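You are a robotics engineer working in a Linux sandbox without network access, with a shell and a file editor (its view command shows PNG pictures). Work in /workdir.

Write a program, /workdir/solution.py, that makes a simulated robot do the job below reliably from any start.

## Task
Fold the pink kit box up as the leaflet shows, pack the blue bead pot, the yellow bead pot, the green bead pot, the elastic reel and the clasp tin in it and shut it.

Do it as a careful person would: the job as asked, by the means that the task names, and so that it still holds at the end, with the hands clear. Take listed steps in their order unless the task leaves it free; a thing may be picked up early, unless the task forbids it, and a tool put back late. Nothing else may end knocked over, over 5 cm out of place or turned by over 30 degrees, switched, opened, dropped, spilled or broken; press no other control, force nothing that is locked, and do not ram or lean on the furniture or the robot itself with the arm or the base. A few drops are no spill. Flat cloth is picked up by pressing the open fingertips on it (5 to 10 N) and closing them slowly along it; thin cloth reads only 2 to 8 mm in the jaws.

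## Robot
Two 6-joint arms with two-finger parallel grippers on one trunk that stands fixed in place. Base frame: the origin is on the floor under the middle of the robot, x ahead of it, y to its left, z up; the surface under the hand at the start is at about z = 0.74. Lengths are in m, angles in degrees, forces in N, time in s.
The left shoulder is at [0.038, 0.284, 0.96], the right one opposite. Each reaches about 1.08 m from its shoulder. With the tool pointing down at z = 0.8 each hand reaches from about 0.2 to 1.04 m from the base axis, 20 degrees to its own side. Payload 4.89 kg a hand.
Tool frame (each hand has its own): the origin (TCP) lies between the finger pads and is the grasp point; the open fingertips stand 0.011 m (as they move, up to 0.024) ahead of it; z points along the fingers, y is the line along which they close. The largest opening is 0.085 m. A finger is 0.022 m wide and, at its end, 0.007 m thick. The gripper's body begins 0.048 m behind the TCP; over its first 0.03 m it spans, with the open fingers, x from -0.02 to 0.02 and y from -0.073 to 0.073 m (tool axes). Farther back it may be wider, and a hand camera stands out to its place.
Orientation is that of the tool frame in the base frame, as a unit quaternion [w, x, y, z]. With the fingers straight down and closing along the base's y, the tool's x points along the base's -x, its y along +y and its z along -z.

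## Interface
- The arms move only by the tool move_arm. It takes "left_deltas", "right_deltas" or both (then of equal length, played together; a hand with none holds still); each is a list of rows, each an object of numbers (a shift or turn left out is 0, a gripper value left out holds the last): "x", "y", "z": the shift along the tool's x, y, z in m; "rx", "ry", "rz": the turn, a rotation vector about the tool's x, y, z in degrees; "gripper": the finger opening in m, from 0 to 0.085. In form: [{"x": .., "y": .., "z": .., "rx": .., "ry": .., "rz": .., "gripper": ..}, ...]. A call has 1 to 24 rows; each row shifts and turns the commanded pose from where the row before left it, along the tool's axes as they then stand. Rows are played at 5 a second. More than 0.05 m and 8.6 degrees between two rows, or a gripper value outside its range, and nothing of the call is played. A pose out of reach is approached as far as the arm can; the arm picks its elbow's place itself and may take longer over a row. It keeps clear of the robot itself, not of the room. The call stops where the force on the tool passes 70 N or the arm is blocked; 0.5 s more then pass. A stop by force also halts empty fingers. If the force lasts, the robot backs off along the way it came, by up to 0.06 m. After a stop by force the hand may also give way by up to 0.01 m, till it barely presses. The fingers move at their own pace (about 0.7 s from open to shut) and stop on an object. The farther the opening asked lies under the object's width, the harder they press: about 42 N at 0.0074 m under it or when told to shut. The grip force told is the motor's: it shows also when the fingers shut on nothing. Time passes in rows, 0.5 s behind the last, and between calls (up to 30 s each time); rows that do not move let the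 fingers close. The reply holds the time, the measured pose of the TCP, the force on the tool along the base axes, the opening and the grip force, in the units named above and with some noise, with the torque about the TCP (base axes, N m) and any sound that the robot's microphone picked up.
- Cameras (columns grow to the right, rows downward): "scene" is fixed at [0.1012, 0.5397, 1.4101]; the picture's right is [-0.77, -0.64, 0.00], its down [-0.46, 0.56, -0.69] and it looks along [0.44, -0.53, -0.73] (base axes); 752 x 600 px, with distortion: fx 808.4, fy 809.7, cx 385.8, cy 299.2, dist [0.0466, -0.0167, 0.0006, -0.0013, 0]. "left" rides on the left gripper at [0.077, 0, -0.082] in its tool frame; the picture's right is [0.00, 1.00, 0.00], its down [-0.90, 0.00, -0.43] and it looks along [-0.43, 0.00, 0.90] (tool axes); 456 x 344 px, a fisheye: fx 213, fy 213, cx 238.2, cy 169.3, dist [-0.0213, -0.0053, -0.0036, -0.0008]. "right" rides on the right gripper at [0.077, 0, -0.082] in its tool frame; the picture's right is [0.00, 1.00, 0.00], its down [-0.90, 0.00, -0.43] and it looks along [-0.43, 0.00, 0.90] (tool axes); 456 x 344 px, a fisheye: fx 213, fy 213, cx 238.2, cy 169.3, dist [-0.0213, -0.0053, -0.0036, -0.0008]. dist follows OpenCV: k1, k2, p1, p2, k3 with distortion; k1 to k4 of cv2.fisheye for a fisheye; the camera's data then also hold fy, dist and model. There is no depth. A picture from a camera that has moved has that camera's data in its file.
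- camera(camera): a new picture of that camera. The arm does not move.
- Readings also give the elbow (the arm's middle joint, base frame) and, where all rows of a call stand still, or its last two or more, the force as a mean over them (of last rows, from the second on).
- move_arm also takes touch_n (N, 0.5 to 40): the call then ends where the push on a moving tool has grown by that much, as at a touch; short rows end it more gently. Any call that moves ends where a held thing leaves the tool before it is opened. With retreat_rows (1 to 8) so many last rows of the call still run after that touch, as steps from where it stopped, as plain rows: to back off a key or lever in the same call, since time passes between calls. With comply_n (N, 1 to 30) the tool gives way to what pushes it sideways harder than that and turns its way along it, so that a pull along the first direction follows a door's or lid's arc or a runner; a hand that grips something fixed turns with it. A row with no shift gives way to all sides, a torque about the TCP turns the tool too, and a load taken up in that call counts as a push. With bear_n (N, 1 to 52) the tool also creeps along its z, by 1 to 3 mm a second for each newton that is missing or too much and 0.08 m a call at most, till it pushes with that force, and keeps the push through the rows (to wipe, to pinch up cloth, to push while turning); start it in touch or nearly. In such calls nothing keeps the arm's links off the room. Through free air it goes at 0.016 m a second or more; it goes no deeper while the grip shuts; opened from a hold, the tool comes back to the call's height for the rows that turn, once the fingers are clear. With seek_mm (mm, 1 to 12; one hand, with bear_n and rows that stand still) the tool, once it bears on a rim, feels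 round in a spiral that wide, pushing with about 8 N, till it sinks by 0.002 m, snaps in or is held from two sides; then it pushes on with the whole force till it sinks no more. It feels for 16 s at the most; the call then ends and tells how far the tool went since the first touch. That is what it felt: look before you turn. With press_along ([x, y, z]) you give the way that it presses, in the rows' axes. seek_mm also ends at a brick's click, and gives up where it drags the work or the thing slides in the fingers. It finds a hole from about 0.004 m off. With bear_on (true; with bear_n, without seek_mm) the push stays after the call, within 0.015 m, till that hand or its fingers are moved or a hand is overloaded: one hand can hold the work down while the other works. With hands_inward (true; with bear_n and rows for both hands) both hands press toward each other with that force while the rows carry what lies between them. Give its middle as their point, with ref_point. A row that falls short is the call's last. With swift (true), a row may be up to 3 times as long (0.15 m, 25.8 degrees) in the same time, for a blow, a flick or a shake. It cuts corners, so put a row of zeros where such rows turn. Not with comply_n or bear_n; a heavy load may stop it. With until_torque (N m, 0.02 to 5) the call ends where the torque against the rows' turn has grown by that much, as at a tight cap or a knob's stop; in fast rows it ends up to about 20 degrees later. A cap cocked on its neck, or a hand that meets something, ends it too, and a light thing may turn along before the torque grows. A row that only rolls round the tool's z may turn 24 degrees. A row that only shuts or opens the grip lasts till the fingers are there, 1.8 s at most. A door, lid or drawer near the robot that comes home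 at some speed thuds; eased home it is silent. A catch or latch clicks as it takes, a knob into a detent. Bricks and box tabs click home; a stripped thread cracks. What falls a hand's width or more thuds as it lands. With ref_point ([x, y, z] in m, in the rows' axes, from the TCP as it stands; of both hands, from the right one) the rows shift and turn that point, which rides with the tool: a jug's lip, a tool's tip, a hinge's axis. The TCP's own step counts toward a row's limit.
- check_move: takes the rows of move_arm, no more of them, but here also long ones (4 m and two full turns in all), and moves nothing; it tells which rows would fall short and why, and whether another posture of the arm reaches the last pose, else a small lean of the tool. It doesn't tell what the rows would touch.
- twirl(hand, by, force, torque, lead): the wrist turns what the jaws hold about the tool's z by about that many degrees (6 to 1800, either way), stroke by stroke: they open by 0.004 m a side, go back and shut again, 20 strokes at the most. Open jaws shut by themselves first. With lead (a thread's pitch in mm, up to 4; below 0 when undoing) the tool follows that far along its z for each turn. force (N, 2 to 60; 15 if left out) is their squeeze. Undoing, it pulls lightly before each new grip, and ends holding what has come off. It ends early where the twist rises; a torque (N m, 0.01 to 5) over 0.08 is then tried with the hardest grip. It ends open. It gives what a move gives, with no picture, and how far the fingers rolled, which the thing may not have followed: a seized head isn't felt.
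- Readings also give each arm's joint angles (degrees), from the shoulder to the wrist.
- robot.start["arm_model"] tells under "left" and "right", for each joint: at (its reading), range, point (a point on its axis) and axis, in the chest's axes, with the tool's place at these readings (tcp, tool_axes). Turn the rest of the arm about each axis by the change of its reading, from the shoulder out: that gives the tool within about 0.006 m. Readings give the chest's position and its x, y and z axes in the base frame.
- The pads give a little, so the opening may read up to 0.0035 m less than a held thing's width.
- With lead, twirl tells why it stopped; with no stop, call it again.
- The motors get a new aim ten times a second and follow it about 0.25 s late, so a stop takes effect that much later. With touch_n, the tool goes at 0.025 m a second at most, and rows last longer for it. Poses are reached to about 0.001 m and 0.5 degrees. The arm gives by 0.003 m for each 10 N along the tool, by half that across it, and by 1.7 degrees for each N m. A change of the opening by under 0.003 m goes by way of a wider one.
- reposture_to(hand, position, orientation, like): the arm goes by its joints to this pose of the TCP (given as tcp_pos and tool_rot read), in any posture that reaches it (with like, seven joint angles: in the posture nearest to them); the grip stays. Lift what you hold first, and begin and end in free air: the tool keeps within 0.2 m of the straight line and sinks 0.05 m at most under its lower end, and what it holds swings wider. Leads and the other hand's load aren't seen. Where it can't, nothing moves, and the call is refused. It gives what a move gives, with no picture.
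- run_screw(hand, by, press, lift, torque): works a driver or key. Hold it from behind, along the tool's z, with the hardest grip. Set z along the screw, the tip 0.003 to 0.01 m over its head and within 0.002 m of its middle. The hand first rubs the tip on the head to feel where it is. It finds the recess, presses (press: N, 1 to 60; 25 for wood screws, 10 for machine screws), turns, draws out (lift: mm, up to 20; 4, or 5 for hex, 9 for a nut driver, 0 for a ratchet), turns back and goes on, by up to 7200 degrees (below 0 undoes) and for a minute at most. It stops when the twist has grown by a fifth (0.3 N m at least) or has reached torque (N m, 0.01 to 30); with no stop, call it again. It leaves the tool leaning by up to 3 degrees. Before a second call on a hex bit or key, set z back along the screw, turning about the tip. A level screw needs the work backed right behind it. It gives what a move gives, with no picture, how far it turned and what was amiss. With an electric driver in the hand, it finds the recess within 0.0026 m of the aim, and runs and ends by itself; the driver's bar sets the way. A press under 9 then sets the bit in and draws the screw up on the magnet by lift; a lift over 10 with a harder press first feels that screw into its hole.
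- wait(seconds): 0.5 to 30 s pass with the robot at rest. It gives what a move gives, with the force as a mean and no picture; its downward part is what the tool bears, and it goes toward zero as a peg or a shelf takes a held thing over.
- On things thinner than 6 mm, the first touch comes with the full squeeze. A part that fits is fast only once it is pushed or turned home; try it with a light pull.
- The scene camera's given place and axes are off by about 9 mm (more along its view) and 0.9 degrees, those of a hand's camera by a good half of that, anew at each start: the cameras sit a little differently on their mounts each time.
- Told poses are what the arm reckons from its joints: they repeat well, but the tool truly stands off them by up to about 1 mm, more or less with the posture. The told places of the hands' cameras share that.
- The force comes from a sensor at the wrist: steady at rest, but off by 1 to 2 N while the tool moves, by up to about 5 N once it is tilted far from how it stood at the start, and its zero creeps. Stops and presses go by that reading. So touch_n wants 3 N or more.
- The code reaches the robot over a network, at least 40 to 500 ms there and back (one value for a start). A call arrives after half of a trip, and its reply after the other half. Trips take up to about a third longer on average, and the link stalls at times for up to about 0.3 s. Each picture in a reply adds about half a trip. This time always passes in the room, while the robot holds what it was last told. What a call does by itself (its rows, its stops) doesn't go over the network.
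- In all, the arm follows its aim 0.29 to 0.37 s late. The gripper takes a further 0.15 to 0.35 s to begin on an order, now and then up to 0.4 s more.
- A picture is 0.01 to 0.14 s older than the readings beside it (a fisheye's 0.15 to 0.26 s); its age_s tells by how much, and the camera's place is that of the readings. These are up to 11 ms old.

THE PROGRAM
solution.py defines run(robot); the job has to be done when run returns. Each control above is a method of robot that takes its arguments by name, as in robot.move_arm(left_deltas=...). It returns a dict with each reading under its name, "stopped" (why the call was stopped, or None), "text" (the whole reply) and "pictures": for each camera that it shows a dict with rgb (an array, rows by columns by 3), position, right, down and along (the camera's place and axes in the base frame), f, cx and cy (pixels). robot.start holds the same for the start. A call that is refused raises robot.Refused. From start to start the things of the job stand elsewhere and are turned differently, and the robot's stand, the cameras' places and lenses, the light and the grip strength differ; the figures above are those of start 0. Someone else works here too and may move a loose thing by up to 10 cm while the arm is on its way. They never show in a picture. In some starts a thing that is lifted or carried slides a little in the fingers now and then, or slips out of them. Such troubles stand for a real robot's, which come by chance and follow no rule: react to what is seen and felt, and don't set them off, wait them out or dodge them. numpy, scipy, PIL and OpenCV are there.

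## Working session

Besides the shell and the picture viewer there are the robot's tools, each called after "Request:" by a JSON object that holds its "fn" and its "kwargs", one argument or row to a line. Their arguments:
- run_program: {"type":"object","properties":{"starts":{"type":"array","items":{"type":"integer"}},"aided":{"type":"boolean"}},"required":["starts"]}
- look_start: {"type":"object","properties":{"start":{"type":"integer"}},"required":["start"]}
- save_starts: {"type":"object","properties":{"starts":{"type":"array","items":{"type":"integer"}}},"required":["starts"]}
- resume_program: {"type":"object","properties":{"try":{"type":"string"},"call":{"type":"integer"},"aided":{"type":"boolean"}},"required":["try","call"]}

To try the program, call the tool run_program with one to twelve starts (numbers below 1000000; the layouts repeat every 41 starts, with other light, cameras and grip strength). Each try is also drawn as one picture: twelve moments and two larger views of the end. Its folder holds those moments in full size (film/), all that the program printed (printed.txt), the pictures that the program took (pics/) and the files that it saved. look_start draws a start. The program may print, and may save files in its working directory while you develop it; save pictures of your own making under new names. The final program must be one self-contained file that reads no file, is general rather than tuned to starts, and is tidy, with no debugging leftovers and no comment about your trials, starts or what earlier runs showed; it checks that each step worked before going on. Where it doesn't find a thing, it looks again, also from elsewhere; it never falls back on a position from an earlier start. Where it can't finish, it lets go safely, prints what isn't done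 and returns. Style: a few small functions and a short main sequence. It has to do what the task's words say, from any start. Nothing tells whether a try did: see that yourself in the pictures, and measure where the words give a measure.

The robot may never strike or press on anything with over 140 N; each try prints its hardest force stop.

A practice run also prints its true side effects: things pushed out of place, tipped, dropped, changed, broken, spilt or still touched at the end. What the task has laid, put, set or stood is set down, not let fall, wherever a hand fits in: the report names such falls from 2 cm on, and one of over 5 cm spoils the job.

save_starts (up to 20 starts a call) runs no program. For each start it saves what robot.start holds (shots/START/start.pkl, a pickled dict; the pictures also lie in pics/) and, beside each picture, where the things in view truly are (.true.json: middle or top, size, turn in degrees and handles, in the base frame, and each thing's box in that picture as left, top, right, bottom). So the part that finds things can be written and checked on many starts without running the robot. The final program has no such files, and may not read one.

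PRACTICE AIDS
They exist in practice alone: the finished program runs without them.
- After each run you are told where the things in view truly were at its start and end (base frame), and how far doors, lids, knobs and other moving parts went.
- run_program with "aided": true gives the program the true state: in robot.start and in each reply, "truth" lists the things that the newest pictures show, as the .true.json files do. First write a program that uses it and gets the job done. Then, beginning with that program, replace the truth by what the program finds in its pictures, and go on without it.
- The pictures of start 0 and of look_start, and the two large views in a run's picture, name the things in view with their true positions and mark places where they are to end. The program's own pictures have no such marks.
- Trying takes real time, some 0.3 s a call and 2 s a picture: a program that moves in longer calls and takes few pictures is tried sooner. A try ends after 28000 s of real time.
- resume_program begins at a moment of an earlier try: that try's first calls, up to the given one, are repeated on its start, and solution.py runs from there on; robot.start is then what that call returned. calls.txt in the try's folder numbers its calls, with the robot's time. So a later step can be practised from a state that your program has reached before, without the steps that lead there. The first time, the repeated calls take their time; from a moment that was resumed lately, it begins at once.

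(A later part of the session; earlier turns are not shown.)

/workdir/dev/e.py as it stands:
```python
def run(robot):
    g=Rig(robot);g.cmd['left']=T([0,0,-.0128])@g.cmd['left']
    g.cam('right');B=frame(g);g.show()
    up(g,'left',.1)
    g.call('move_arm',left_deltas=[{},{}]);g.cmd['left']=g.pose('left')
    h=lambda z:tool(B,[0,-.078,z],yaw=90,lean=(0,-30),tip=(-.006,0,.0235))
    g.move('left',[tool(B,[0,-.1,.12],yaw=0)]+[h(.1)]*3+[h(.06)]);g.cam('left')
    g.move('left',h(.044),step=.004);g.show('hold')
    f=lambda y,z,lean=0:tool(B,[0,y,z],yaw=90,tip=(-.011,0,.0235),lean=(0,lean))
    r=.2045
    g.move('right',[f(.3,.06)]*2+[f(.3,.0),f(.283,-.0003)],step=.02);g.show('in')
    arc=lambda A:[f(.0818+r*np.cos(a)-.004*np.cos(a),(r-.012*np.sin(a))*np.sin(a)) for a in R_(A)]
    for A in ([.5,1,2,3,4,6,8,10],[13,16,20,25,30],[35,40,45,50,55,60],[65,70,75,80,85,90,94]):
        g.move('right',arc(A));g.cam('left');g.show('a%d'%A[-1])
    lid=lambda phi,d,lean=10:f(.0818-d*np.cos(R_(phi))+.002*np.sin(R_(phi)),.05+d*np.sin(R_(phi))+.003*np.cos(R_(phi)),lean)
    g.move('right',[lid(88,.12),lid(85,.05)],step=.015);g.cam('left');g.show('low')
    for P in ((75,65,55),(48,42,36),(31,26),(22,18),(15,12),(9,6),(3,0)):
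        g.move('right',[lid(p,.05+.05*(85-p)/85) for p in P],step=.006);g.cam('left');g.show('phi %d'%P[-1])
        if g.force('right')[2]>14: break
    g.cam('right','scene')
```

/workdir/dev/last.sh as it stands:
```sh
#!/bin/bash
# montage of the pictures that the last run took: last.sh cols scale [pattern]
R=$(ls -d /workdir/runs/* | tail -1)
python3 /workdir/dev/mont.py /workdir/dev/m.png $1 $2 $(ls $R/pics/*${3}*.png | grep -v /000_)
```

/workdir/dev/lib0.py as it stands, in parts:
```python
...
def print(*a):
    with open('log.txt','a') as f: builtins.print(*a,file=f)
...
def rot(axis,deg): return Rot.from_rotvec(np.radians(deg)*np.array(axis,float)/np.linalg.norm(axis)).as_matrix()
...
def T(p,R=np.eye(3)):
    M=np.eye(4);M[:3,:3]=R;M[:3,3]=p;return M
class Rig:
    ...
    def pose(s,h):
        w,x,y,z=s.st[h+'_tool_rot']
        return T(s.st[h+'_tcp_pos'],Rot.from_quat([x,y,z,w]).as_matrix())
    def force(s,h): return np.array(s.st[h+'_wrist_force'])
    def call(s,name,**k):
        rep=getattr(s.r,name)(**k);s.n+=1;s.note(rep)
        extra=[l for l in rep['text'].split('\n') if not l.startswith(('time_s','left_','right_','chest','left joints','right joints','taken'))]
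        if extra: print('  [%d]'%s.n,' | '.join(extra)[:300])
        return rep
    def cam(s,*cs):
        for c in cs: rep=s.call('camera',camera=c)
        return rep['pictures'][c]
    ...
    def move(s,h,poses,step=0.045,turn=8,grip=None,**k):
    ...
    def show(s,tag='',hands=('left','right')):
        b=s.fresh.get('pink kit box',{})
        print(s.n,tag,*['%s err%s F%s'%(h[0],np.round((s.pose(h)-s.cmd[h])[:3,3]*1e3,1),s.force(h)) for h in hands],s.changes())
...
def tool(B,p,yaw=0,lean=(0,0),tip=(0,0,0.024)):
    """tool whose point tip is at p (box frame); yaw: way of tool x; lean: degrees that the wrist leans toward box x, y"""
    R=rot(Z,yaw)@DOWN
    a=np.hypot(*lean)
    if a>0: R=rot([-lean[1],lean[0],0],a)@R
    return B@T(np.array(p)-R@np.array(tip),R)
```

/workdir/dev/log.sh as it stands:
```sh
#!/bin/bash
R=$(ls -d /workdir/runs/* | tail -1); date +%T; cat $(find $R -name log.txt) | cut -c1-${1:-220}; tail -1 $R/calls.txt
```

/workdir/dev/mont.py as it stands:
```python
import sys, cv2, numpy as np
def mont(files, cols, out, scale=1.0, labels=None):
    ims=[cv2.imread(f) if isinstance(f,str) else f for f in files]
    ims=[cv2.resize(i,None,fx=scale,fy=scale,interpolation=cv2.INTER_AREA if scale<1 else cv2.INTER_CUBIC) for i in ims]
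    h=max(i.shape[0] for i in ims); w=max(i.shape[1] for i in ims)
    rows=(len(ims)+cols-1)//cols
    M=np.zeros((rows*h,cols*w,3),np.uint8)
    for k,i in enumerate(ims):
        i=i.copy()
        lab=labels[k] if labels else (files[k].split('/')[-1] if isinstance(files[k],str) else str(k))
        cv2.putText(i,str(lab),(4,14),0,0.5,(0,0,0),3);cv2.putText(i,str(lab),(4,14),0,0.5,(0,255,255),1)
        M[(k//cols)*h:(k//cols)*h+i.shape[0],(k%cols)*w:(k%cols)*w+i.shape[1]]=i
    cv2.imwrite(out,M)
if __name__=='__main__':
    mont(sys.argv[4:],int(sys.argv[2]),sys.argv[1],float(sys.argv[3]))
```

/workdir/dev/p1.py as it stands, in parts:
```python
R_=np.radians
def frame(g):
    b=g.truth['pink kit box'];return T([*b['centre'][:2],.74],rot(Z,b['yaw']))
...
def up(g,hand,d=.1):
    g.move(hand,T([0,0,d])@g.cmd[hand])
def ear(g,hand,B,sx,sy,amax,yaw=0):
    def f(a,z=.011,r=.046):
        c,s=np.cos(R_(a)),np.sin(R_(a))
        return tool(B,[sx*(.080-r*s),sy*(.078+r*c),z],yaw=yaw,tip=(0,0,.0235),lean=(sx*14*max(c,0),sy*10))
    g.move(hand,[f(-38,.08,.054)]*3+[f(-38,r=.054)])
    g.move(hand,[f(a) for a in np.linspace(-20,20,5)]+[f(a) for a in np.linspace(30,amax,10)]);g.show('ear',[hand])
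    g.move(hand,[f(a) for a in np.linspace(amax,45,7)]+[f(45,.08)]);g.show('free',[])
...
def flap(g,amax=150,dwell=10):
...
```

View /workdir/dev/m.png

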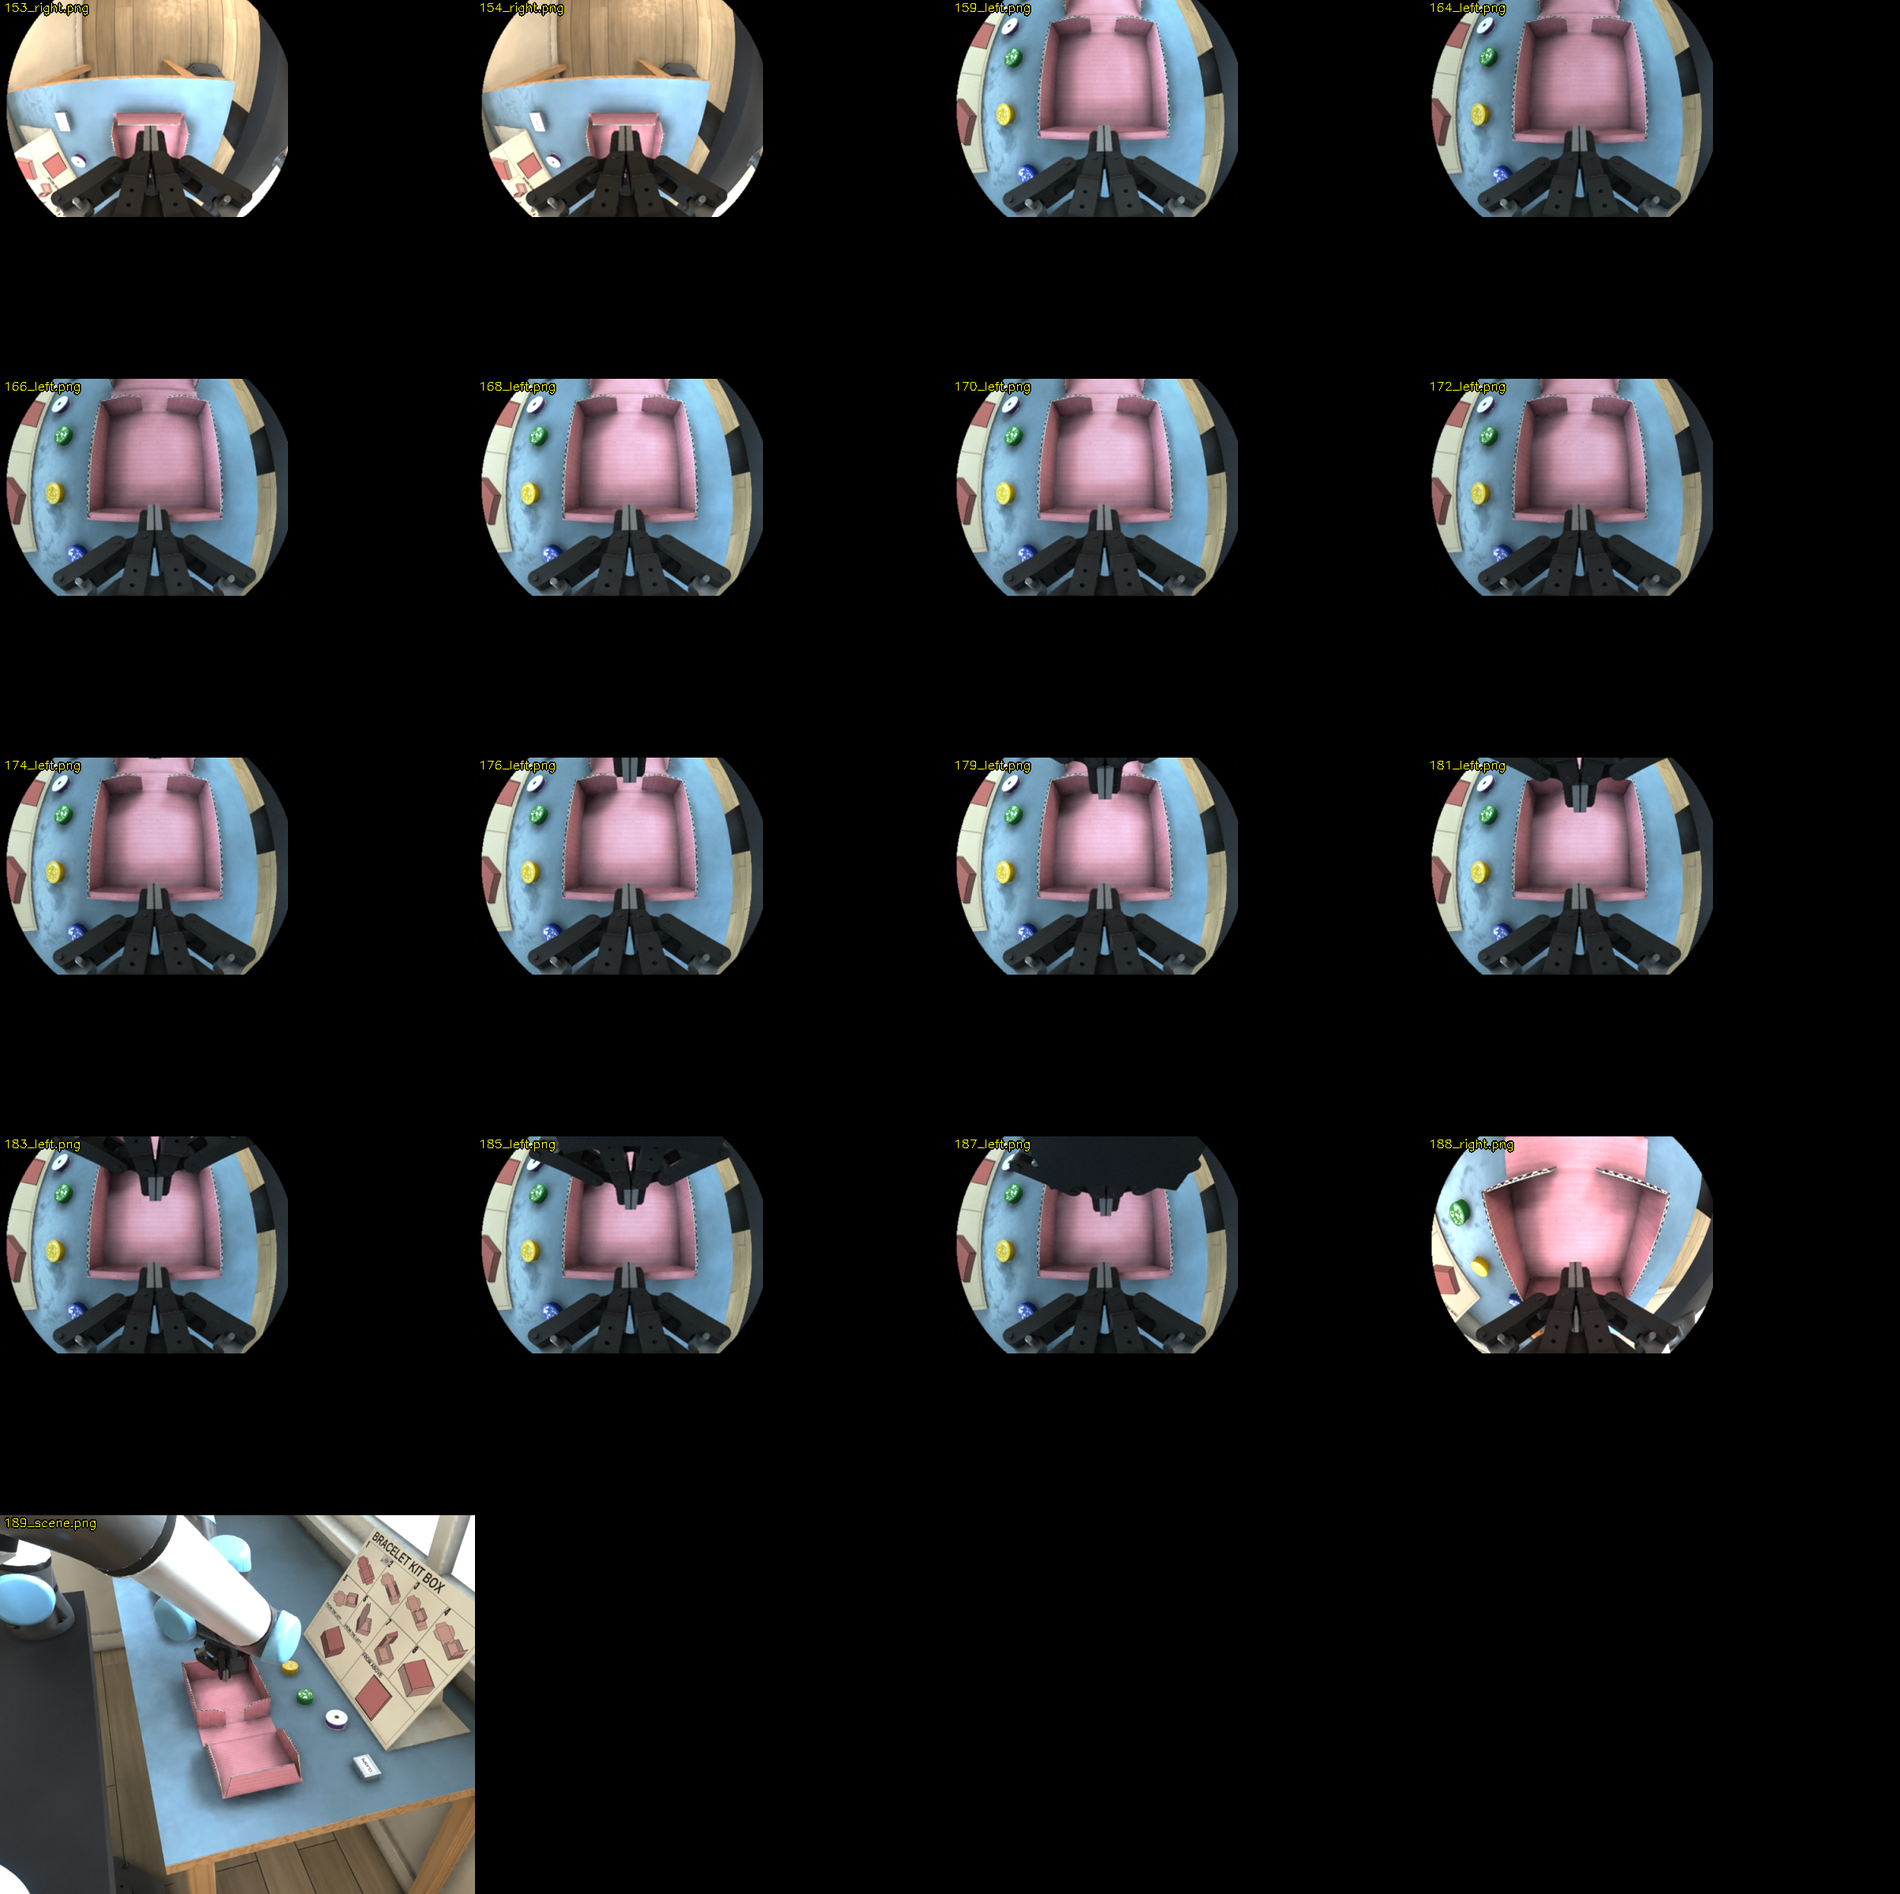

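```bash
cd /workdir
python3 - <<'EOF'
s=open('/workdir/dev/e.py').read()
s=s.replace("""    f=lambda y,z,lean=0:""","""    B=frame(g);ear(g,'right',B,1,1,153,90);ear(g,'right',B,-1,1,153,90);g.cam('left');B=frame(g)
    f=lambda y,z,lean=0:""")
s=s.replace("g.move('right',[f(.3,.06)]*2+[f(.3,.0),f(.283,-.0003)],step=.02);g.show('in')","g.move('right',[f(.3,.08)]*3+[f(.3,.015)]);g.move('right',[f(.3,.002),f(.283,.002)],step=.004);g.show('in')")
s=s.replace("(r-.012*np.sin(a))*np.sin(a))","(r-.012*np.sin(a))*np.sin(a)+.002)")
s=s.replace("g.show('a%d'%A[-1])","g.show('a%d'%A[-1])\n    if g.truth['pink kit box back wall']['now']<60: return")
open('/workdir/dev/e.py','w').write(s)
EOF
sed -i "s/'taken'))\]/'taken','stops so far'))]/" dev/lib0.py
cat dev/lib0.py dev/p1.py dev/e.py > solution.py
```

```text
(no output)
```

Request:
{"fn": "resume_program", "kwargs": {
  "try": "032_start32",
  "call": 119,
  "aided": true
}}

```text
start 32: the program ran to its end; ended at 360 s after 24 calls; force stops 0; side effects: kit box front is still touched; kit box roll is still touched; picture: runs/034_start32/film.png
truly, at the start (base frame, m): pink kit box middle [0.425, 0.013, 0.741], turned -179.0 degrees; bead pot middle [0.56, 0.255, 0.748], turned 164.0 degrees; pink kit box inside top [0.425, 0.011, 0.743], turned -179.0 degrees; bead pot middle [0.601, 0.151, 0.748], turned -125.0 degrees; bead pot middle [0.597, 0.046, 0.748], turned 159.0 degrees; elastic reel middle [0.632, -0.039, 0.748], turned -80.0 degrees; clasp tin middle [0.632, -0.172, 0.748], turned 91.0 degrees; leaflet middle [0.784, 0.071, 0.873], turned -89.0 degrees; pink kit box left lid wing middle [0.519, -0.197, 0.741], turned to 0.0 degrees (shut 90.0, open 0.0); pink kit box left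 back ear middle [0.528, -0.092, 0.741], turned to 0.0 degrees (shut 90.0, open 0.0); pink kit box left front ear middle [0.525, 0.122, 0.741], turned to -0.0 degrees (shut 90.0, open 0.0); pink kit box lid middle [0.427, -0.195, 0.741], turned to -0.0 degrees (shut 90.0, open 0.0); pink kit box left side middle [0.527, 0.014, 0.741], turned to -0.0 degrees (shut 90.0, open 0.0); pink kit box back wall middle [0.426, -0.094, 0.741], turned to -0.0 degrees (shut 90.0, open 0.0); orange t-shirt middle [0.487, 0.474, 0.77], its own corners (two of the hem, then the upper outer ends) [[0.505, 0.467, 0.745], [0.471, 0.525, 0.745], [0.449, 0.561, 0.749], [0.553, 0.401, 0.745]], the middle of its top edge [0.487, 0.589, 0.745], 24% lying open; pink kit box lid flap middle [0.429, -0.292, 0.741], turned to -0.0 degrees (shut 90.0, open 0.0)
truly, at the end (base frame, m): pink kit box middle [0.432, 0.097, 0.741], turned 180.0 degrees; bead pot middle [0.56, 0.255, 0.748], turned 164.0 degrees; pink kit box inside top [0.432, 0.096, 0.743], turned 180.0 degrees; bead pot middle [0.601, 0.151, 0.748], turned -125.0 degrees; bead pot middle [0.597, 0.046, 0.748], turned 159.0 degrees; elastic reel middle [0.632, -0.039, 0.748], turned -80.0 degrees; clasp tin middle [0.632, -0.172, 0.748], turned 91.0 degrees; pink kit box wall top middle [0.433, 0.175, 0.792], turned to 82.3 degrees (shut 90.0, open 0.0); pink kit box front wall middle [0.433, 0.179, 0.767], turned to 90.5 degrees (shut 90.0, open 0.0); pink kit box inner wall middle [0.433, 0.172, 0.768], turned to 96.8 degrees (shut 90.0, open 0.0); pink kit box left front ear middle [0.48, 0.175, 0.767], turned to 90.8 degrees (shut 90.0, open 0.0); pink kit box left side middle [0.509, 0.097, 0.767], turned to 88.9 degrees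 (shut 90.0, open 0.0); pink kit box right side middle [0.355, 0.098, 0.767], turned to 88.9 degrees (shut 90.0, open 0.0); pink kit box left back ear middle [0.48, 0.019, 0.767], turned to 90.5 degrees (shut 90.0, open 0.0); pink kit box right back ear middle [0.382, 0.02, 0.767], turned to 91.3 degrees (shut 90.0, open 0.0); pink kit box back wall middle [0.431, -0.009, 0.742], turned to 1.5 degrees (shut 90.0, open 0.0)
truly, parts that move: pink kit box left lid wing turns from 90 (shut) to 0 (open) degrees: 0 at the start, 0 to 89.3 on the way, 89.3 at the end; pink kit box left back ear turns from 90 (shut) to 0 (open) degrees: 0 at the start, 0 to 172 on the way, 90.5 at the end; pink kit box left front ear turns from 90 (shut) to 0 (open) degrees: -0 at the start, -0 to 90.8 on the way, 90.8 at the end; pink kit box lid turns from 90 (shut) to 0 (open) degrees: -0 at the start, -0 to 19.9 on the way, 19.9 at the end; pink kit box left side turns from 90 (shut) to 0 (open) degrees: -0 at the start, -0 to 89.8 on the way, 88.9 at the end; pink kit box back wall turns from 90 (shut) to 0 (open) degrees: -0 at the start, -0.3 to 1.5 on the way, 1.5 at the end; pink kit box lid flap turns from 90 (shut) to 0 (open) degrees: -0 at the start, -0 to 95.7 on the way, 90.1 at the end; pink kit box right lid wing turns from 90 (shut) to 0 (open) degrees: 86.2 at the start, 86.2 to 86.2 on the way, 86.2 at the end
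```

```bash
cd /workdir; bash dev/log.sh
```

```text
13:23:41
1  l err[ 0.   0.  12.8] F[-2.1  7.7 28.9] r err[0. 0. 0.] F[-0.8 -0.7 -0.5] box=(0.431, 0.097, 0.742, 180.0, 0) bw=-0.1 l=0.1 lbe=80.9 lf=90.0 llw=89.3 ls=89.8 rbe=81.4 rlw=86.2 rs=89.9
7 hold l err[0.6 1.  9.5] F[-4.5  0.6 29.2] r err[-0.1 -0.1 -0.1] F[-0.3 -0.7 -0.5] box=(0.431, 0.097, 0.742, 179.0, 0) fw=89.5 iw=96.9 wt=82.2
9 ear r err[ 2.6 -1.   1.9] F[ 6.5 -4.7  0.4] box=(0.431, 0.097, 0.741, 179.0, 0) rbe=172.0 rs=88.8
10 free box=(0.43, 0.097, 0.742, 179.0, 0) rbe=91.4
12 ear r err[-0.3 -1.9  1.6] F[-4.9 -5.3  2.9] box=(0.432, 0.097, 0.741, 180.0, 0) lbe=172.0 ls=88.8
13 free lbe=90.6
16 in l err[1.8 1.3 9.1] F[-1.3  1.5 27.2] r err[ 0.5 -2.8  0.4] F[ 0.6 -9.6  0.5] box=(0.432, 0.097, 0.742, 180.0, 0) lf=94.4
18 a10 l err[1.9 1.3 9.1] F[-0.1  1.9 26.7] r err[ 0.3 -2.4  0.4] F[-0.2 -7.5  0.3] box=(0.432, 0.097, 0.741, 180.0, 0) fw=90.1 l=7.9 lf=95.7
20 a30 l err[1.9 1.4 9. ] F[-0.3  2.  26.6] r err[ 0.  -1.6  0.3] F[-0.8 -3.2 -0.1] box=(0.432, 0.097, 0.742, 180.0, 0) l=19.9 lf=92.7
22 a60 l err[2.  1.4 8.9] F[-0.4  1.9 26.2] r err[ 0.3 -0.9 -0. ] F[-0.7 -0.9 -0.1] box=(0.432, 0.097, 0.741, 180.0, 0) lf=90.1
24 a94 l err[2.  1.3 8.9] F[-0.1  1.1 26.6] r err[ 1.1 -0.5  0.3] F[-0.9 -1.1 -0.1] bw=1.5
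143 359.9 s camera
```

```bash
cd /workdir
cat > dev/e.py <<'EOF'
def run(robot):
    g=Rig(robot);g.cmd['left']=T([0,0,-.0128])@g.cmd['left']
    g.cam('right');B=frame(g);g.show()
    up(g,'left',.1)
    g.call('move_arm',left_deltas=[{},{}]);g.cmd['left']=g.pose('left')
    h=lambda z:tool(B,[0,-.078,z],yaw=90,lean=(0,-30),tip=(-.006,0,.0235))
    g.move('left',[tool(B,[0,-.1,.12],yaw=0)]+[h(.1)]*3+[h(.06)]);g.cam('left')
    g.move('left',h(.046),step=.004);g.show('hold')
    B=frame(g);ear(g,'right',B,1,1,150,90);ear(g,'right',B,-1,1,150,90);g.cam('left');B=frame(g)
    p=lambda z,a=0:B@T([0,.0818,.0013],rot(X,a))@T([0,-.0818,-.0013])@tool(np.eye(4),[0,.2846+z*.17,z],yaw=0,lean=(0,10),tip=(0,0,.0235))
    g.move('right',[p(.1)]*3+[p(.03)],grip=.03);g.move('right',p(.018),step=.005);g.move('right',p(.018),grip=0);g.show('pinch %s'%g.st['right_finger_gap'])
    for A in ((3,6,10,15,20),(25,30,35,40),(45,50,55,60)):
        g.move('right',[p(.018,a) for a in A]);g.cam('scene');g.show('a%d'%A[-1])
    g.move('right',p(.018,60),grip=.04);g.move('right',[p(.07,60),T([0,0,.05])@p(.07,60)]);g.cam('scene');g.show('free')
    f=lambda y,z,lean=0:tool(B,[0,y,z],yaw=90,tip=(-.011,0,.0235),lean=(0,lean))
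    g.move('right',[f(.3,.2,35),f(.32,.1,35)]+[f(.3,.05,35)]*2,grip=0)
    arc=lambda A:[f(.0818+.185*np.cos(R_(a)),.185*np.sin(R_(a)),np.interp(a,[30,80],[35,10])) for a in A]
    for A in ([18,25,30,35,40,45,50,55,60],[65,70,75,80,85,90]):
        g.move('right',arc(A));g.cam('left');g.show('a%d'%A[-1])
    if g.truth['pink kit box back wall']['now']<60: return
    lid=lambda phi,d,lean=10:f(.0818-d*np.cos(R_(phi))+.002*np.sin(R_(phi)),.05+d*np.sin(R_(phi))+.003*np.cos(R_(phi)),lean)
    for P in ((85,75,65,55),(48,42,36),(31,26),(22,18),(15,12),(9,6),(3,0)):
        g.move('right',[lid(p,.12) for p in P],step=.008);g.cam('left');g.show('phi %d'%P[-1])
        if g.force('right')[2]>14: break
    g.cam('right','scene')
EOF
cat dev/lib0.py dev/p1.py dev/e.py > solution.py
```

```text
(no output)
```

Request:
{"fn": "resume_program", "kwargs": {
  "try": "032_start32",
  "call": 119,
  "aided": true
}}

```text
start 32: the program ran to its end; ended at 372 s after 31 calls; force stops 0; side effects: kit box front is still touched; kit box roll is still touched; picture: runs/035_start32/film.png
truly, at the start (base frame, m): pink kit box middle [0.425, 0.013, 0.741], turned -179.0 degrees; bead pot middle [0.56, 0.255, 0.748], turned 164.0 degrees; pink kit box inside top [0.425, 0.011, 0.743], turned -179.0 degrees; bead pot middle [0.601, 0.151, 0.748], turned -125.0 degrees; bead pot middle [0.597, 0.046, 0.748], turned 159.0 degrees; elastic reel middle [0.632, -0.039, 0.748], turned -80.0 degrees; clasp tin middle [0.632, -0.172, 0.748], turned 91.0 degrees; leaflet middle [0.784, 0.071, 0.873], turned -89.0 degrees; pink kit box left lid wing middle [0.519, -0.197, 0.741], turned to 0.0 degrees (shut 90.0, open 0.0); pink kit box left back ear middle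 [0.528, -0.092, 0.741], turned to 0.0 degrees (shut 90.0, open 0.0); pink kit box left front ear middle [0.525, 0.122, 0.741], turned to -0.0 degrees (shut 90.0, open 0.0); pink kit box lid middle [0.427, -0.195, 0.741], turned to -0.0 degrees (shut 90.0, open 0.0); pink kit box left side middle [0.527, 0.014, 0.741], turned to -0.0 degrees (shut 90.0, open 0.0); pink kit box back wall middle [0.426, -0.094, 0.741], turned to -0.0 degrees (shut 90.0, open 0.0); orange t-shirt middle [0.487, 0.474, 0.77], its own corners (two of the hem, then the upper outer ends) [[0.505, 0.467, 0.745], [0.471, 0.525, 0.745], [0.449, 0.561, 0.749], [0.553, 0.401, 0.745]], the middle of its top edge [0.487, 0.589, 0.745], 24% lying open; pink kit box lid flap middle [0.429, -0.292, 0.741], turned to -0.0 degrees (shut 90.0, open 0.0)
truly, at the end (base frame, m): pink kit box middle [0.432, 0.096, 0.741], turned 180.0 degrees; bead pot middle [0.56, 0.255, 0.748], turned 164.0 degrees; pink kit box inside top [0.432, 0.095, 0.743], turned 180.0 degrees; bead pot middle [0.601, 0.151, 0.748], turned -125.0 degrees; bead pot middle [0.597, 0.046, 0.748], turned 159.0 degrees; elastic reel middle [0.632, -0.039, 0.748], turned -80.0 degrees; clasp tin middle [0.632, -0.172, 0.748], turned 91.0 degrees; pink kit box wall top middle [0.432, 0.174, 0.792], turned to 82.4 degrees (shut 90.0, open 0.0); pink kit box front wall middle [0.432, 0.178, 0.767], turned to 90.0 degrees (shut 90.0, open 0.0); pink kit box inner wall middle [0.432, 0.171, 0.768], turned to 96.7 degrees (shut 90.0, open 0.0); pink kit box left front ear middle [0.48, 0.174, 0.767], turned to 89.6 degrees (shut 90.0, open 0.0); pink kit box left side middle [0.509, 0.096, 0.767], turned to 89.2 degrees (shut 90.0, open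 0.0); pink kit box right side middle [0.355, 0.097, 0.767], turned to 89.3 degrees (shut 90.0, open 0.0); pink kit box right back ear middle [0.383, 0.019, 0.767], turned to 91.1 degrees (shut 90.0, open 0.0); pink kit box left back ear middle [0.48, 0.018, 0.767], turned to 90.2 degrees (shut 90.0, open 0.0); pink kit box back wall middle [0.431, -0.01, 0.746], turned to 11.3 degrees (shut 90.0, open 0.0)
truly, parts that move: pink kit box left lid wing turns from 90 (shut) to 0 (open) degrees: 0 at the start, 0 to 89.3 on the way, 89.3 at the end; pink kit box left back ear turns from 90 (shut) to 0 (open) degrees: 0 at the start, 0 to 172 on the way, 90.2 at the end; pink kit box left front ear turns from 90 (shut) to 0 (open) degrees: -0 at the start, -0 to 89.6 on the way, 89.6 at the end; pink kit box lid turns from 90 (shut) to 0 (open) degrees: -0 at the start, -0.3 to 15.4 on the way, 1.7 at the end; pink kit box left side turns from 90 (shut) to 0 (open) degrees: -0 at the start, -0 to 89.8 on the way, 89.2 at the end; pink kit box back wall turns from 90 (shut) to 0 (open) degrees: -0 at the start, -0.2 to 11.3 on the way, 11.3 at the end; pink kit box lid flap turns from 90 (shut) to 0 (open) degrees: -0 at the start, -0 to 90.2 on the way, 90.2 at the end; pink kit box right lid wing turns from 90 (shut) to 0 (open) degrees: 86.2 at the start, 86.2 to 86.2 on the way, 86.2 at the end
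```

```bash
cd /workdir; bash dev/log.sh
```

```text
13:26:42
1  l err[ 0.   0.  12.8] F[-2.1  7.7 28.9] r err[0. 0. 0.] F[-0.8 -0.7 -0.5] box=(0.431, 0.097, 0.742, 180.0, 0) bw=-0.1 l=0.1 lbe=80.9 lf=90.0 llw=89.3 ls=89.8 rbe=81.4 rlw=86.2 rs=89.9
7 hold l err[-0.1  0.8  7.6] F[-3.2  0.8 25.5] r err[ 0.1 -0.2 -0.2] F[-0.3 -0.7 -0.5] box=(0.431, 0.097, 0.742, 179.0, 0) fw=89.5 iw=96.9 wt=82.2
9 ear r err[1.2 0.1 1.8] F[ 1.7 -3.   1.1] box=(0.431, 0.097, 0.741, 179.0, 0) rbe=172.0 rs=89.4
10 free box=(0.431, 0.097, 0.742, 179.0, 0) rbe=91.2
12 ear r err[ 0.4 -0.8  1.7] F[-3.  -3.1  2. ] box=(0.431, 0.097, 0.741, 179.0, 0) lbe=172.0 ls=89.3
13 free box=(0.431, 0.097, 0.742, 179.0, 0) lbe=90.3
17 pinch 0.0032 l err[1.2 1.2 7.2] F[ 0.1  1.5 21.6] r err[ 0.1 -0.6  0.7] F[-0.3 -2.   0.1] lf=80.1
19 a20 l err[1.3 1.5 7. ] F[ 0.1  2.1 22.1] r err[-0.1 -0.6  1.1] F[-1.4 -2.4 -0.3] box=(0.431, 0.097, 0.743, 179.0, 1) fw=90.5 l=9.8 lf=78.5
21 a40 l err[1.4 1.6 6.9] F[ 0.2  1.  21.6] r err[ 0.3 -0.5  0.6] F[-3.8 -3.   0.4] box=(0.432, 0.097, 0.743, 180.0, 1) l=15.4 lf=76.9
23 a60 l err[1.5 1.4 6.9] F[ 1.6  0.7 20.7] r err[ 0.3 -1.   0.2] F[-5.5 -1.9  0.6] box=(0.432, 0.096, 0.742, 180.0, 1)
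26 free l err[1.5 1.4 6.8] F[ 1.   0.7 20. ] r err[ 1.1 -0.1  0.9] F[-3.1 -0.5 -0.1] box=(0.432, 0.096, 0.741, 180.0, 0) bw=10.7 fw=89.7 lfe=89.6
29 a60 l err[1.6 1.3 6.7] F[ 0.2  0.5 20.1] r err[1.  0.  0.6] F[ 0.4 -1.1 -0.5] l=1.7 lf=90.2
31 a90 l err[1.6 1.3 6.7] F[ 0.7  0.7 20.1] r err[ 1.4 -0.1  1.2] F[ 0.  -1.1 -0.3] bw=11.3
150 371.7 s camera
```

```bash
cd /workdir; bash dev/last.sh 2 .75 scene
```

```text
(no output)
```

View /workdir/dev/m.png

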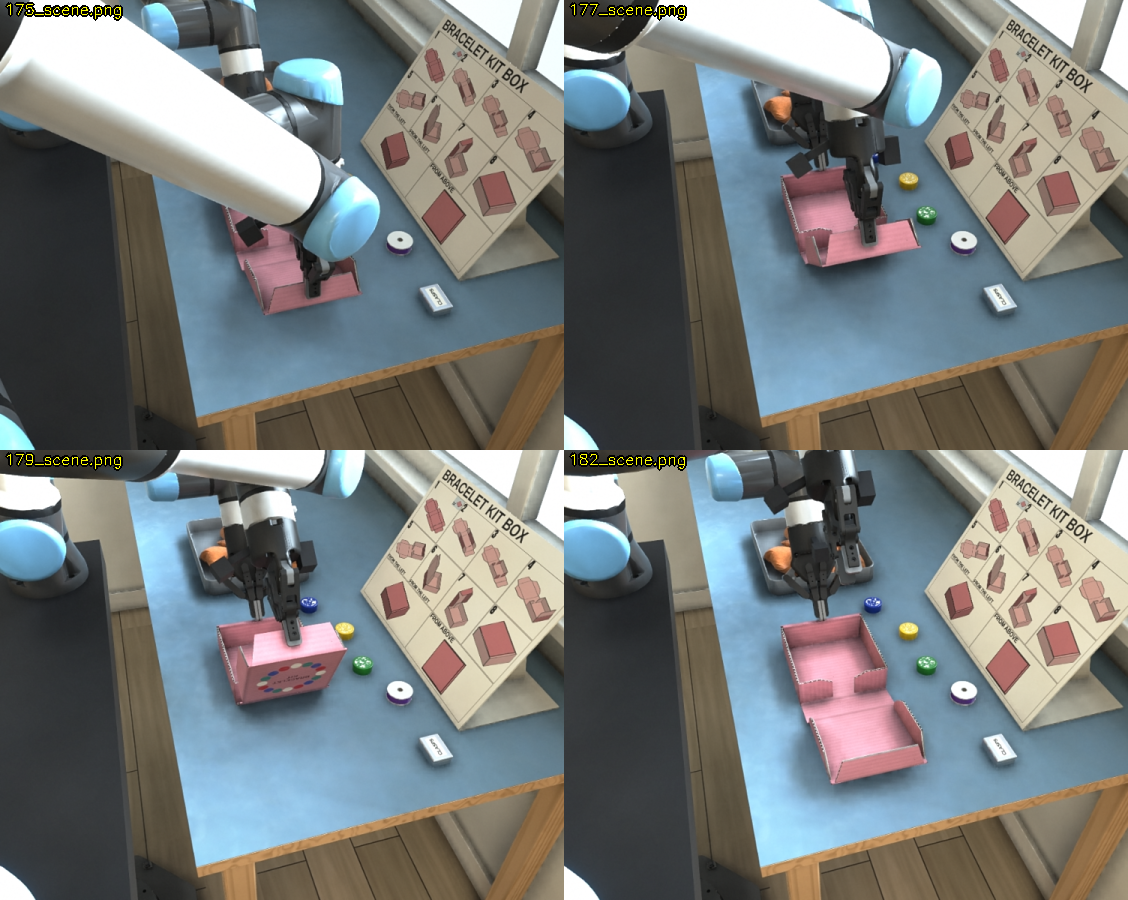

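```bash
cd /workdir; python3 - <<'EOF'
s=open('/workdir/dev/e.py').read()
a=s.index("    for A in ((3,6,10");b=s.index("    if g.truth['pink")
s=s[:a]+"""    q=lambda a:p(.018,a)@T([0,-.002*min(a/10,1),0])
    g.move('right',[q(a) for a in (3,6,10,15,20,25,30,35,40,45)]);g.cam('scene','left');g.show('a45')
    g.move('right',[q(a) for a in (40,35,30,25,20,15)]);g.cam('scene','left');g.show('a15')
    g.move('right',q(15),grip=.04);g.move('right',[p(.07,15),T([0,0,.03])@p(.07,15)]);g.cam('scene');g.show('free')
    f=lambda y,z,lean=0:tool(B,[0,y,z],yaw=90,tip=(-.011,0,.0235),lean=(0,lean))
    g.move('right',[f(.31,.15,35)]*2+[f(.31,.04,35)]*2,grip=0);g.move('right',[f(.31,.017,35),f(.27,.017,35)],step=.008);g.show('under')
    arc=lambda A:[f(.0818+.18*np.cos(R_(a)),.18*np.sin(R_(a)),np.interp(a,[30,80],[35,10])) for a in A]
    for A in ([7,10,14,18,25,30],[35,40,45,50,55,60],[65,70,75,80,85,90]):
        g.move('right',arc(A));g.cam('scene');g.show('a%d'%A[-1]);g.cam('left');g.show('',[])
"""+s[b:]
s=s.replace("['now']<60","['now']<40")
open('/workdir/dev/e.py','w').write(s)
EOF
cat dev/lib0.py dev/p1.py dev/e.py > solution.py
```

```text
(no output)
```

Request:
{"fn": "resume_program", "kwargs": {
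  "try": "032_start32",
  "call": 119,
  "aided": true
}}

```text
start 32: the program ran to its end; ended at 376 s after 37 calls; force stops 0; side effects: kit box front is still touched; kit box roll is still touched; kit box lid is still touched; picture: runs/036_start32/film.png
truly, at the start (base frame, m): pink kit box middle [0.425, 0.013, 0.741], turned -179.0 degrees; bead pot middle [0.56, 0.255, 0.748], turned 164.0 degrees; pink kit box inside top [0.425, 0.011, 0.743], turned -179.0 degrees; bead pot middle [0.601, 0.151, 0.748], turned -125.0 degrees; bead pot middle [0.597, 0.046, 0.748], turned 159.0 degrees; elastic reel middle [0.632, -0.039, 0.748], turned -80.0 degrees; clasp tin middle [0.632, -0.172, 0.748], turned 91.0 degrees; leaflet middle [0.784, 0.071, 0.873], turned -89.0 degrees; pink kit box left lid wing middle [0.519, -0.197, 0.741], turned to 0.0 degrees (shut 90.0, open 0.0); pink kit box left back ear middle [0.528, -0.092, 0.741], turned to 0.0 degrees (shut 90.0, open 0.0); pink kit box left front ear middle [0.525, 0.122, 0.741], turned to -0.0 degrees (shut 90.0, open 0.0); pink kit box lid middle [0.427, -0.195, 0.741], turned to -0.0 degrees (shut 90.0, open 0.0); pink kit box left side middle [0.527, 0.014, 0.741], turned to -0.0 degrees (shut 90.0, open 0.0); pink kit box back wall middle [0.426, -0.094, 0.741], turned to -0.0 degrees (shut 90.0, open 0.0); orange t-shirt middle [0.487, 0.474, 0.77], its own corners (two of the hem, then the upper outer ends) [[0.505, 0.467, 0.745], [0.471, 0.525, 0.745], [0.449, 0.561, 0.749], [0.553, 0.401, 0.745]], the middle of its top edge [0.487, 0.589, 0.745], 24% lying open; pink kit box lid flap middle [0.429, -0.292, 0.741], turned to -0.0 degrees (shut 90.0, open 0.0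)
truly, at the end (base frame, m): pink kit box middle [0.432, 0.095, 0.743], turned 179.0 degrees; bead pot middle [0.56, 0.255, 0.748], turned 164.0 degrees; pink kit box inside top [0.432, 0.094, 0.745], turned 179.0 degrees; bead pot middle [0.601, 0.151, 0.748], turned -125.0 degrees; bead pot middle [0.597, 0.046, 0.748], turned 159.0 degrees; elastic reel middle [0.632, -0.039, 0.748], turned -80.0 degrees; clasp tin middle [0.632, -0.172, 0.748], turned 91.0 degrees; pink kit box wall top middle [0.433, 0.174, 0.792], turned to 82.3 degrees (shut 90.0, open 0.0); pink kit box lid flap middle [0.431, 0.039, 0.949], turned to 79.4 degrees (shut 90.0, open 0.0); pink kit box front wall middle [0.433, 0.177, 0.767], turned to 90.5 degrees (shut 90.0, open 0.0); pink kit box inner wall middle [0.432, 0.17, 0.768], turned to 96.8 degrees (shut 90.0, open 0.0); pink kit box lid middle [0.431, 0.014, 0.871], turned to 10.4 degrees (shut 90.0, open 0.0); pink kit box right lid wing middle [0.358, 0.034, 0.873], turned to 86.2 degrees (shut 90.0, open 0.0); pink kit box left lid wing middle [0.503, 0.032, 0.873], turned to 89.3 degrees (shut 90.0, open 0.0); pink kit box left side middle [0.509, 0.095, 0.768], turned to 89.3 degrees (shut 90.0, open 0.0); pink kit box right side middle [0.355, 0.097, 0.768], turned to 89.3 degrees (shut 90.0, open 0.0)
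truly, parts that move: pink kit box left lid wing turns from 90 (shut) to 0 (open) degrees: 0 at the start, 0 to 89.3 on the way, 89.3 at the end; pink kit box left back ear turns from 90 (shut) to 0 (open) degrees: 0 at the start, 0 to 172 on the way, 90.3 at the end; pink kit box left front ear turns from 90 (shut) to 0 (open) degrees: -0 at the start, -0 to 90 on the way, 90 at the end; pink kit box lid turns from 90 (shut) to 0 (open) degrees: -0 at the start, -0.5 to 14.5 on the way, 10.4 at the end; pink kit box left side turns from 90 (shut) to 0 (open) degrees: -0 at the start, -0 to 89.8 on the way, 89.3 at the end; pink kit box back wall turns from 90 (shut) to 0 (open) degrees: -0 at the start, -0.1 to -0 on the way, -0 at the end; pink kit box lid flap turns from 90 (shut) to 0 (open) degrees: -0 at the start, -0 to 90 on the way, 79.4 at the end; pink kit box right lid wing turns from 90 (shut) to 0 (open) degrees: 86.2 at the start, 86.2 to 86.2 on the way, 86.2 at the end
```

```bash
cd /workdir; bash dev/log.sh | tail -n +8
```

```text
17 pinch 0.0032 l err[1.9 1.1 7.1] F[-0.7  1.6 21.5] r err[-0.2 -0.4 -0. ] F[-0.3 -2.5  0.3] box=(0.431, 0.097, 0.742, 179.0, 0) lf=80.1
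20 a45 l err[2.2 1.4 6.9] F[ 0.9  1.5 19.7] r err[ 0.4 -0.   1.3] F[-2.5 -2.4  0. ] box=(0.432, 0.096, 0.743, 180.0, 1) l=14.5 lf=77.2
23 a15 l err[2.2 1.2 6.6] F[ 1.   0.9 18.3] r err[0.3 0.2 0.5] F[-0.2 -0.4  0. ] box=(0.432, 0.096, 0.742, 179.0, 0) l=1.6 lf=79.3
26 free l err[2.2 1.2 6.6] F[ 0.6  1.1 18.2] r err[-0.2 -0.4  1. ] F[-1.  -0.4 -0.5] box=(0.432, 0.096, 0.741, 179.0, 0) l=-0.5
28 under l err[2.2 1.2 6.5] F[ 1.1  1.4 17.7] r err[-0.3  0.8  0.5] F[ 1.  -1.8  0.6] box=(0.432, 0.095, 0.741, 179.0, 0) l=0.2
30 a30 l err[2.1 1.6 6.3] F[ 1.2  1.9 17.3] r err[0.7 0.8 0.8] F[ 1.  -1.2  0.2] box=(0.432, 0.095, 0.743, 179.0, 1) fw=90.5 l=7.8 lfe=90.0
31  
33 a60 l err[2.2 1.7 6.3] F[ 1.5  3.  17.7] r err[0.9 0.1 0.6] F[-0.2 -1.5 -0.2] box=(0.432, 0.095, 0.744, 179.0, 2) l=11.6
34  
36 a90 l err[2.1 1.5 6.3] F[ 1.1  1.7 17.9] r err[0.6 0.4 0.6] F[-0.9 -1.7 -0.2] box=(0.432, 0.095, 0.743, 179.0, 1) l=10.6
37  
156 376.3 s camera
```

```bash
cd /workdir; cp dev/e.py dev/e36.py
cat > dev/e.py <<'EOF'
def run(robot):
    g=Rig(robot);g.cmd['left']=T([-.0021,-.0015,-.0063])@g.cmd['left']
    g.cam('left');B=frame(g);g.show()
    f=lambda y,z,lean=0:tool(B,[0,y,z],yaw=90,tip=(-.011,0,.0235),lean=(0,lean))
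    lid=lambda phi,d,lean=10:f(.0818-d*np.cos(R_(phi))+.002*np.sin(R_(phi)),.051+d*np.sin(R_(phi))+.002*np.cos(R_(phi)),lean)
    for P in ((85,75,65,55),(48,42,36),(31,26),(22,18),(15,12),(9,6),(3,0)):
        g.move('right',[lid(p,.12) for p in P],step=.008);g.cam('left');g.show('phi %d'%P[-1]);g.cam('right');g.show('',[])
        print('   lid',g.truth['pink kit box lid']['pivot'])
        if g.force('right')[2]>10: break
    g.cam('scene')
EOF
cat dev/lib0.py dev/p1.py dev/e.py > solution.py
```

```text
(no output)
```

Request:
{"fn": "resume_program", "kwargs": {
  "try": "036_start32",
  "call": 156,
  "aided": true
}}

```text
start 32: the program ran to its end; ended at 387 s after 14 calls; force stops 0; side effects: kit box front is still touched; kit box roll is still touched; kit box lid is still touched; kit box flap is still touched; picture: runs/037_start32/film.png
truly, at the start (base frame, m): pink kit box middle [0.425, 0.013, 0.741], turned -179.0 degrees; bead pot middle [0.56, 0.255, 0.748], turned 164.0 degrees; pink kit box inside top [0.425, 0.011, 0.743], turned -179.0 degrees; bead pot middle [0.601, 0.151, 0.748], turned -125.0 degrees; bead pot middle [0.597, 0.046, 0.748], turned 159.0 degrees; elastic reel middle [0.632, -0.039, 0.748], turned -80.0 degrees; clasp tin middle [0.632, -0.172, 0.748], turned 91.0 degrees; leaflet middle [0.784, 0.071, 0.873], turned -89.0 degrees; pink kit box left lid wing middle [0.519, -0.197, 0.741], turned to 0.0 degrees (shut 90.0, open 0.0); pink kit box left back ear middle [0.528, -0.092, 0.741], turned to 0.0 degrees (shut 90.0, open 0.0); pink kit box left front ear middle [0.525, 0.122, 0.741], turned to -0.0 degrees (shut 90.0, open 0.0); pink kit box lid middle [0.427, -0.195, 0.741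], turned to -0.0 degrees (shut 90.0, open 0.0); pink kit box left side middle [0.527, 0.014, 0.741], turned to -0.0 degrees (shut 90.0, open 0.0); pink kit box back wall middle [0.426, -0.094, 0.741], turned to -0.0 degrees (shut 90.0, open 0.0); orange t-shirt middle [0.487, 0.474, 0.77], its own corners (two of the hem, then the upper outer ends) [[0.505, 0.467, 0.745], [0.471, 0.525, 0.745], [0.449, 0.561, 0.749], [0.553, 0.401, 0.745]], the middle of its top edge [0.487, 0.589, 0.745], 24% lying open; pink kit box lid flap middle [0.429, -0.292, 0.741], turned to -0.0 degrees (shut 90.0, open 0.0)
truly, at the end (base frame, m): bead pot middle [0.56, 0.255, 0.748], turned 164.0 degrees; bead pot middle [0.601, 0.151, 0.748], turned -125.0 degrees; bead pot middle [0.597, 0.046, 0.748], turned 159.0 degrees; elastic reel middle [0.632, -0.039, 0.748], turned -80.0 degrees; clasp tin middle [0.632, -0.172, 0.748], turned 91.0 degrees; pink kit box lid flap middle [0.433, 0.167, 0.84], turned to 71.9 degrees (shut 90.0, open 0.0); pink kit box lid middle [0.432, 0.084, 0.823], turned to 65.0 degrees (shut 90.0, open 0.0); pink kit box front wall middle [0.433, 0.177, 0.767], turned to 89.5 degrees (shut 90.0, open 0.0); pink kit box inner wall middle [0.433, 0.17, 0.768], turned to 96.8 degrees (shut 90.0, open 0.0); pink kit box left lid wing middle [0.504, 0.094, 0.807], turned to 89.3 degrees (shut 90.0, open 0.0); pink kit box right lid wing middle [0.359, 0.095, 0.807], turned to 87.4 degrees (shut 90.0, open 0.0); pink kit box left side middle [0.509, 0.094, 0.767], turned to 89.3 degrees (shut 90.0, open 0.0); pink kit box right side middle [0.355, 0.096, 0.767], turned to 89.3 degrees (shut 90.0, open 0.0); pink kit box back wall middle [0.431, 0.014, 0.767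], turned to 90.5 degrees (shut 90.0, open 0.0); orange t-shirt middle [0.487, 0.474, 0.77], its own corners (two of the hem, then the upper outer ends) [[0.505, 0.467, 0.745], [0.471, 0.525, 0.745], [0.449, 0.561, 0.749], [0.553, 0.401, 0.745]], the middle of its top edge [0.487, 0.589, 0.745], 24% lying open; grey basket middle [0.48, 0.49, 0.76], turned -90.0 degrees
truly, parts that move: pink kit box left lid wing turns from 90 (shut) to 0 (open) degrees: 0 at the start, 0 to 89.3 on the way, 89.3 at the end; pink kit box left back ear turns from 90 (shut) to 0 (open) degrees: 0 at the start, 0 to 172 on the way, 90.3 at the end; pink kit box left front ear turns from 90 (shut) to 0 (open) degrees: -0 at the start, -0 to -0 on the way, -0 at the end; pink kit box lid turns from 90 (shut) to 0 (open) degrees: -0 at the start, -0.5 to 65 on the way, 65 at the end; pink kit box left side turns from 90 (shut) to 0 (open) degrees: -0 at the start, -0 to 89.8 on the way, 89.3 at the end; pink kit box back wall turns from 90 (shut) to 0 (open) degrees: -0 at the start, -0.1 to 90.5 on the way, 90.5 at the end; pink kit box lid flap turns from 90 (shut) to 0 (open) degrees: -0 at the start, -0 to 90 on the way, 71.9 at the end; pink kit box right lid wing turns from 90 (shut) to 0 (open) degrees: 86.2 at the start, 86.2 to 87.4 on the way, 87.4 at the end
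```

```bash
cd /workdir; bash dev/log.sh; R=$(ls -d runs/*|tail -1); python3 dev/mont.py dev/m.png 3 1 $(ls $R/pics/*left.png | tail -3) $(ls $R/pics/*right.png | tail -3)
```

```text
13:33:56
1  l err[2.1 1.5 6.3] F[ 1.4  2.4 17.5] r err[0. 0. 0.] F[-0.9 -1.7  0. ] box=(0.432, 0.095, 0.743, 179.0, 1) fw=90.5 iw=96.8 l=10.4 lf=79.4 llw=89.3 ls=89.3 rlw=86.2 rs=89.3 wt=82.3
3 phi 55 l err[2.1 1.3 6.3] F[ 1.7  1.6 18. ] r err[0.4 0.5 0.1] F[-0.5 -1.9  0.6] box=(0.432, 0.095, 0.742, 179.0, 1) l=34.1
4  
   lid [0.431, 0.014, 0.793]
6 phi 36 l err[2.1 1.2 6.3] F[ 1.4  1.1 18. ] r err[ 1.  -0.4  0.5] F[-0.7 -1.5  0.8] bw=90.5 l=53.2 rlw=87.1
7  
   lid [0.431, 0.014, 0.792]
9 phi 26 l err[2.1 1.4 6.3] F[ 1.7  2.3 17. ] r err[ 0.4 -0.9  1.3] F[-0.9 -3.3  3.6] l=62.8
10  
   lid [0.431, 0.014, 0.791]
12 phi 18 l err[2.1 5.9 3.7] F[ 3.4 20.2  7.3] r err[ 0.3 -5.  11.9] F[ -7.7 -24.6  30.3] l=65.0 lf=71.9
13  
   lid [0.431, 0.014, 0.791]
170 387.1 s camera
```

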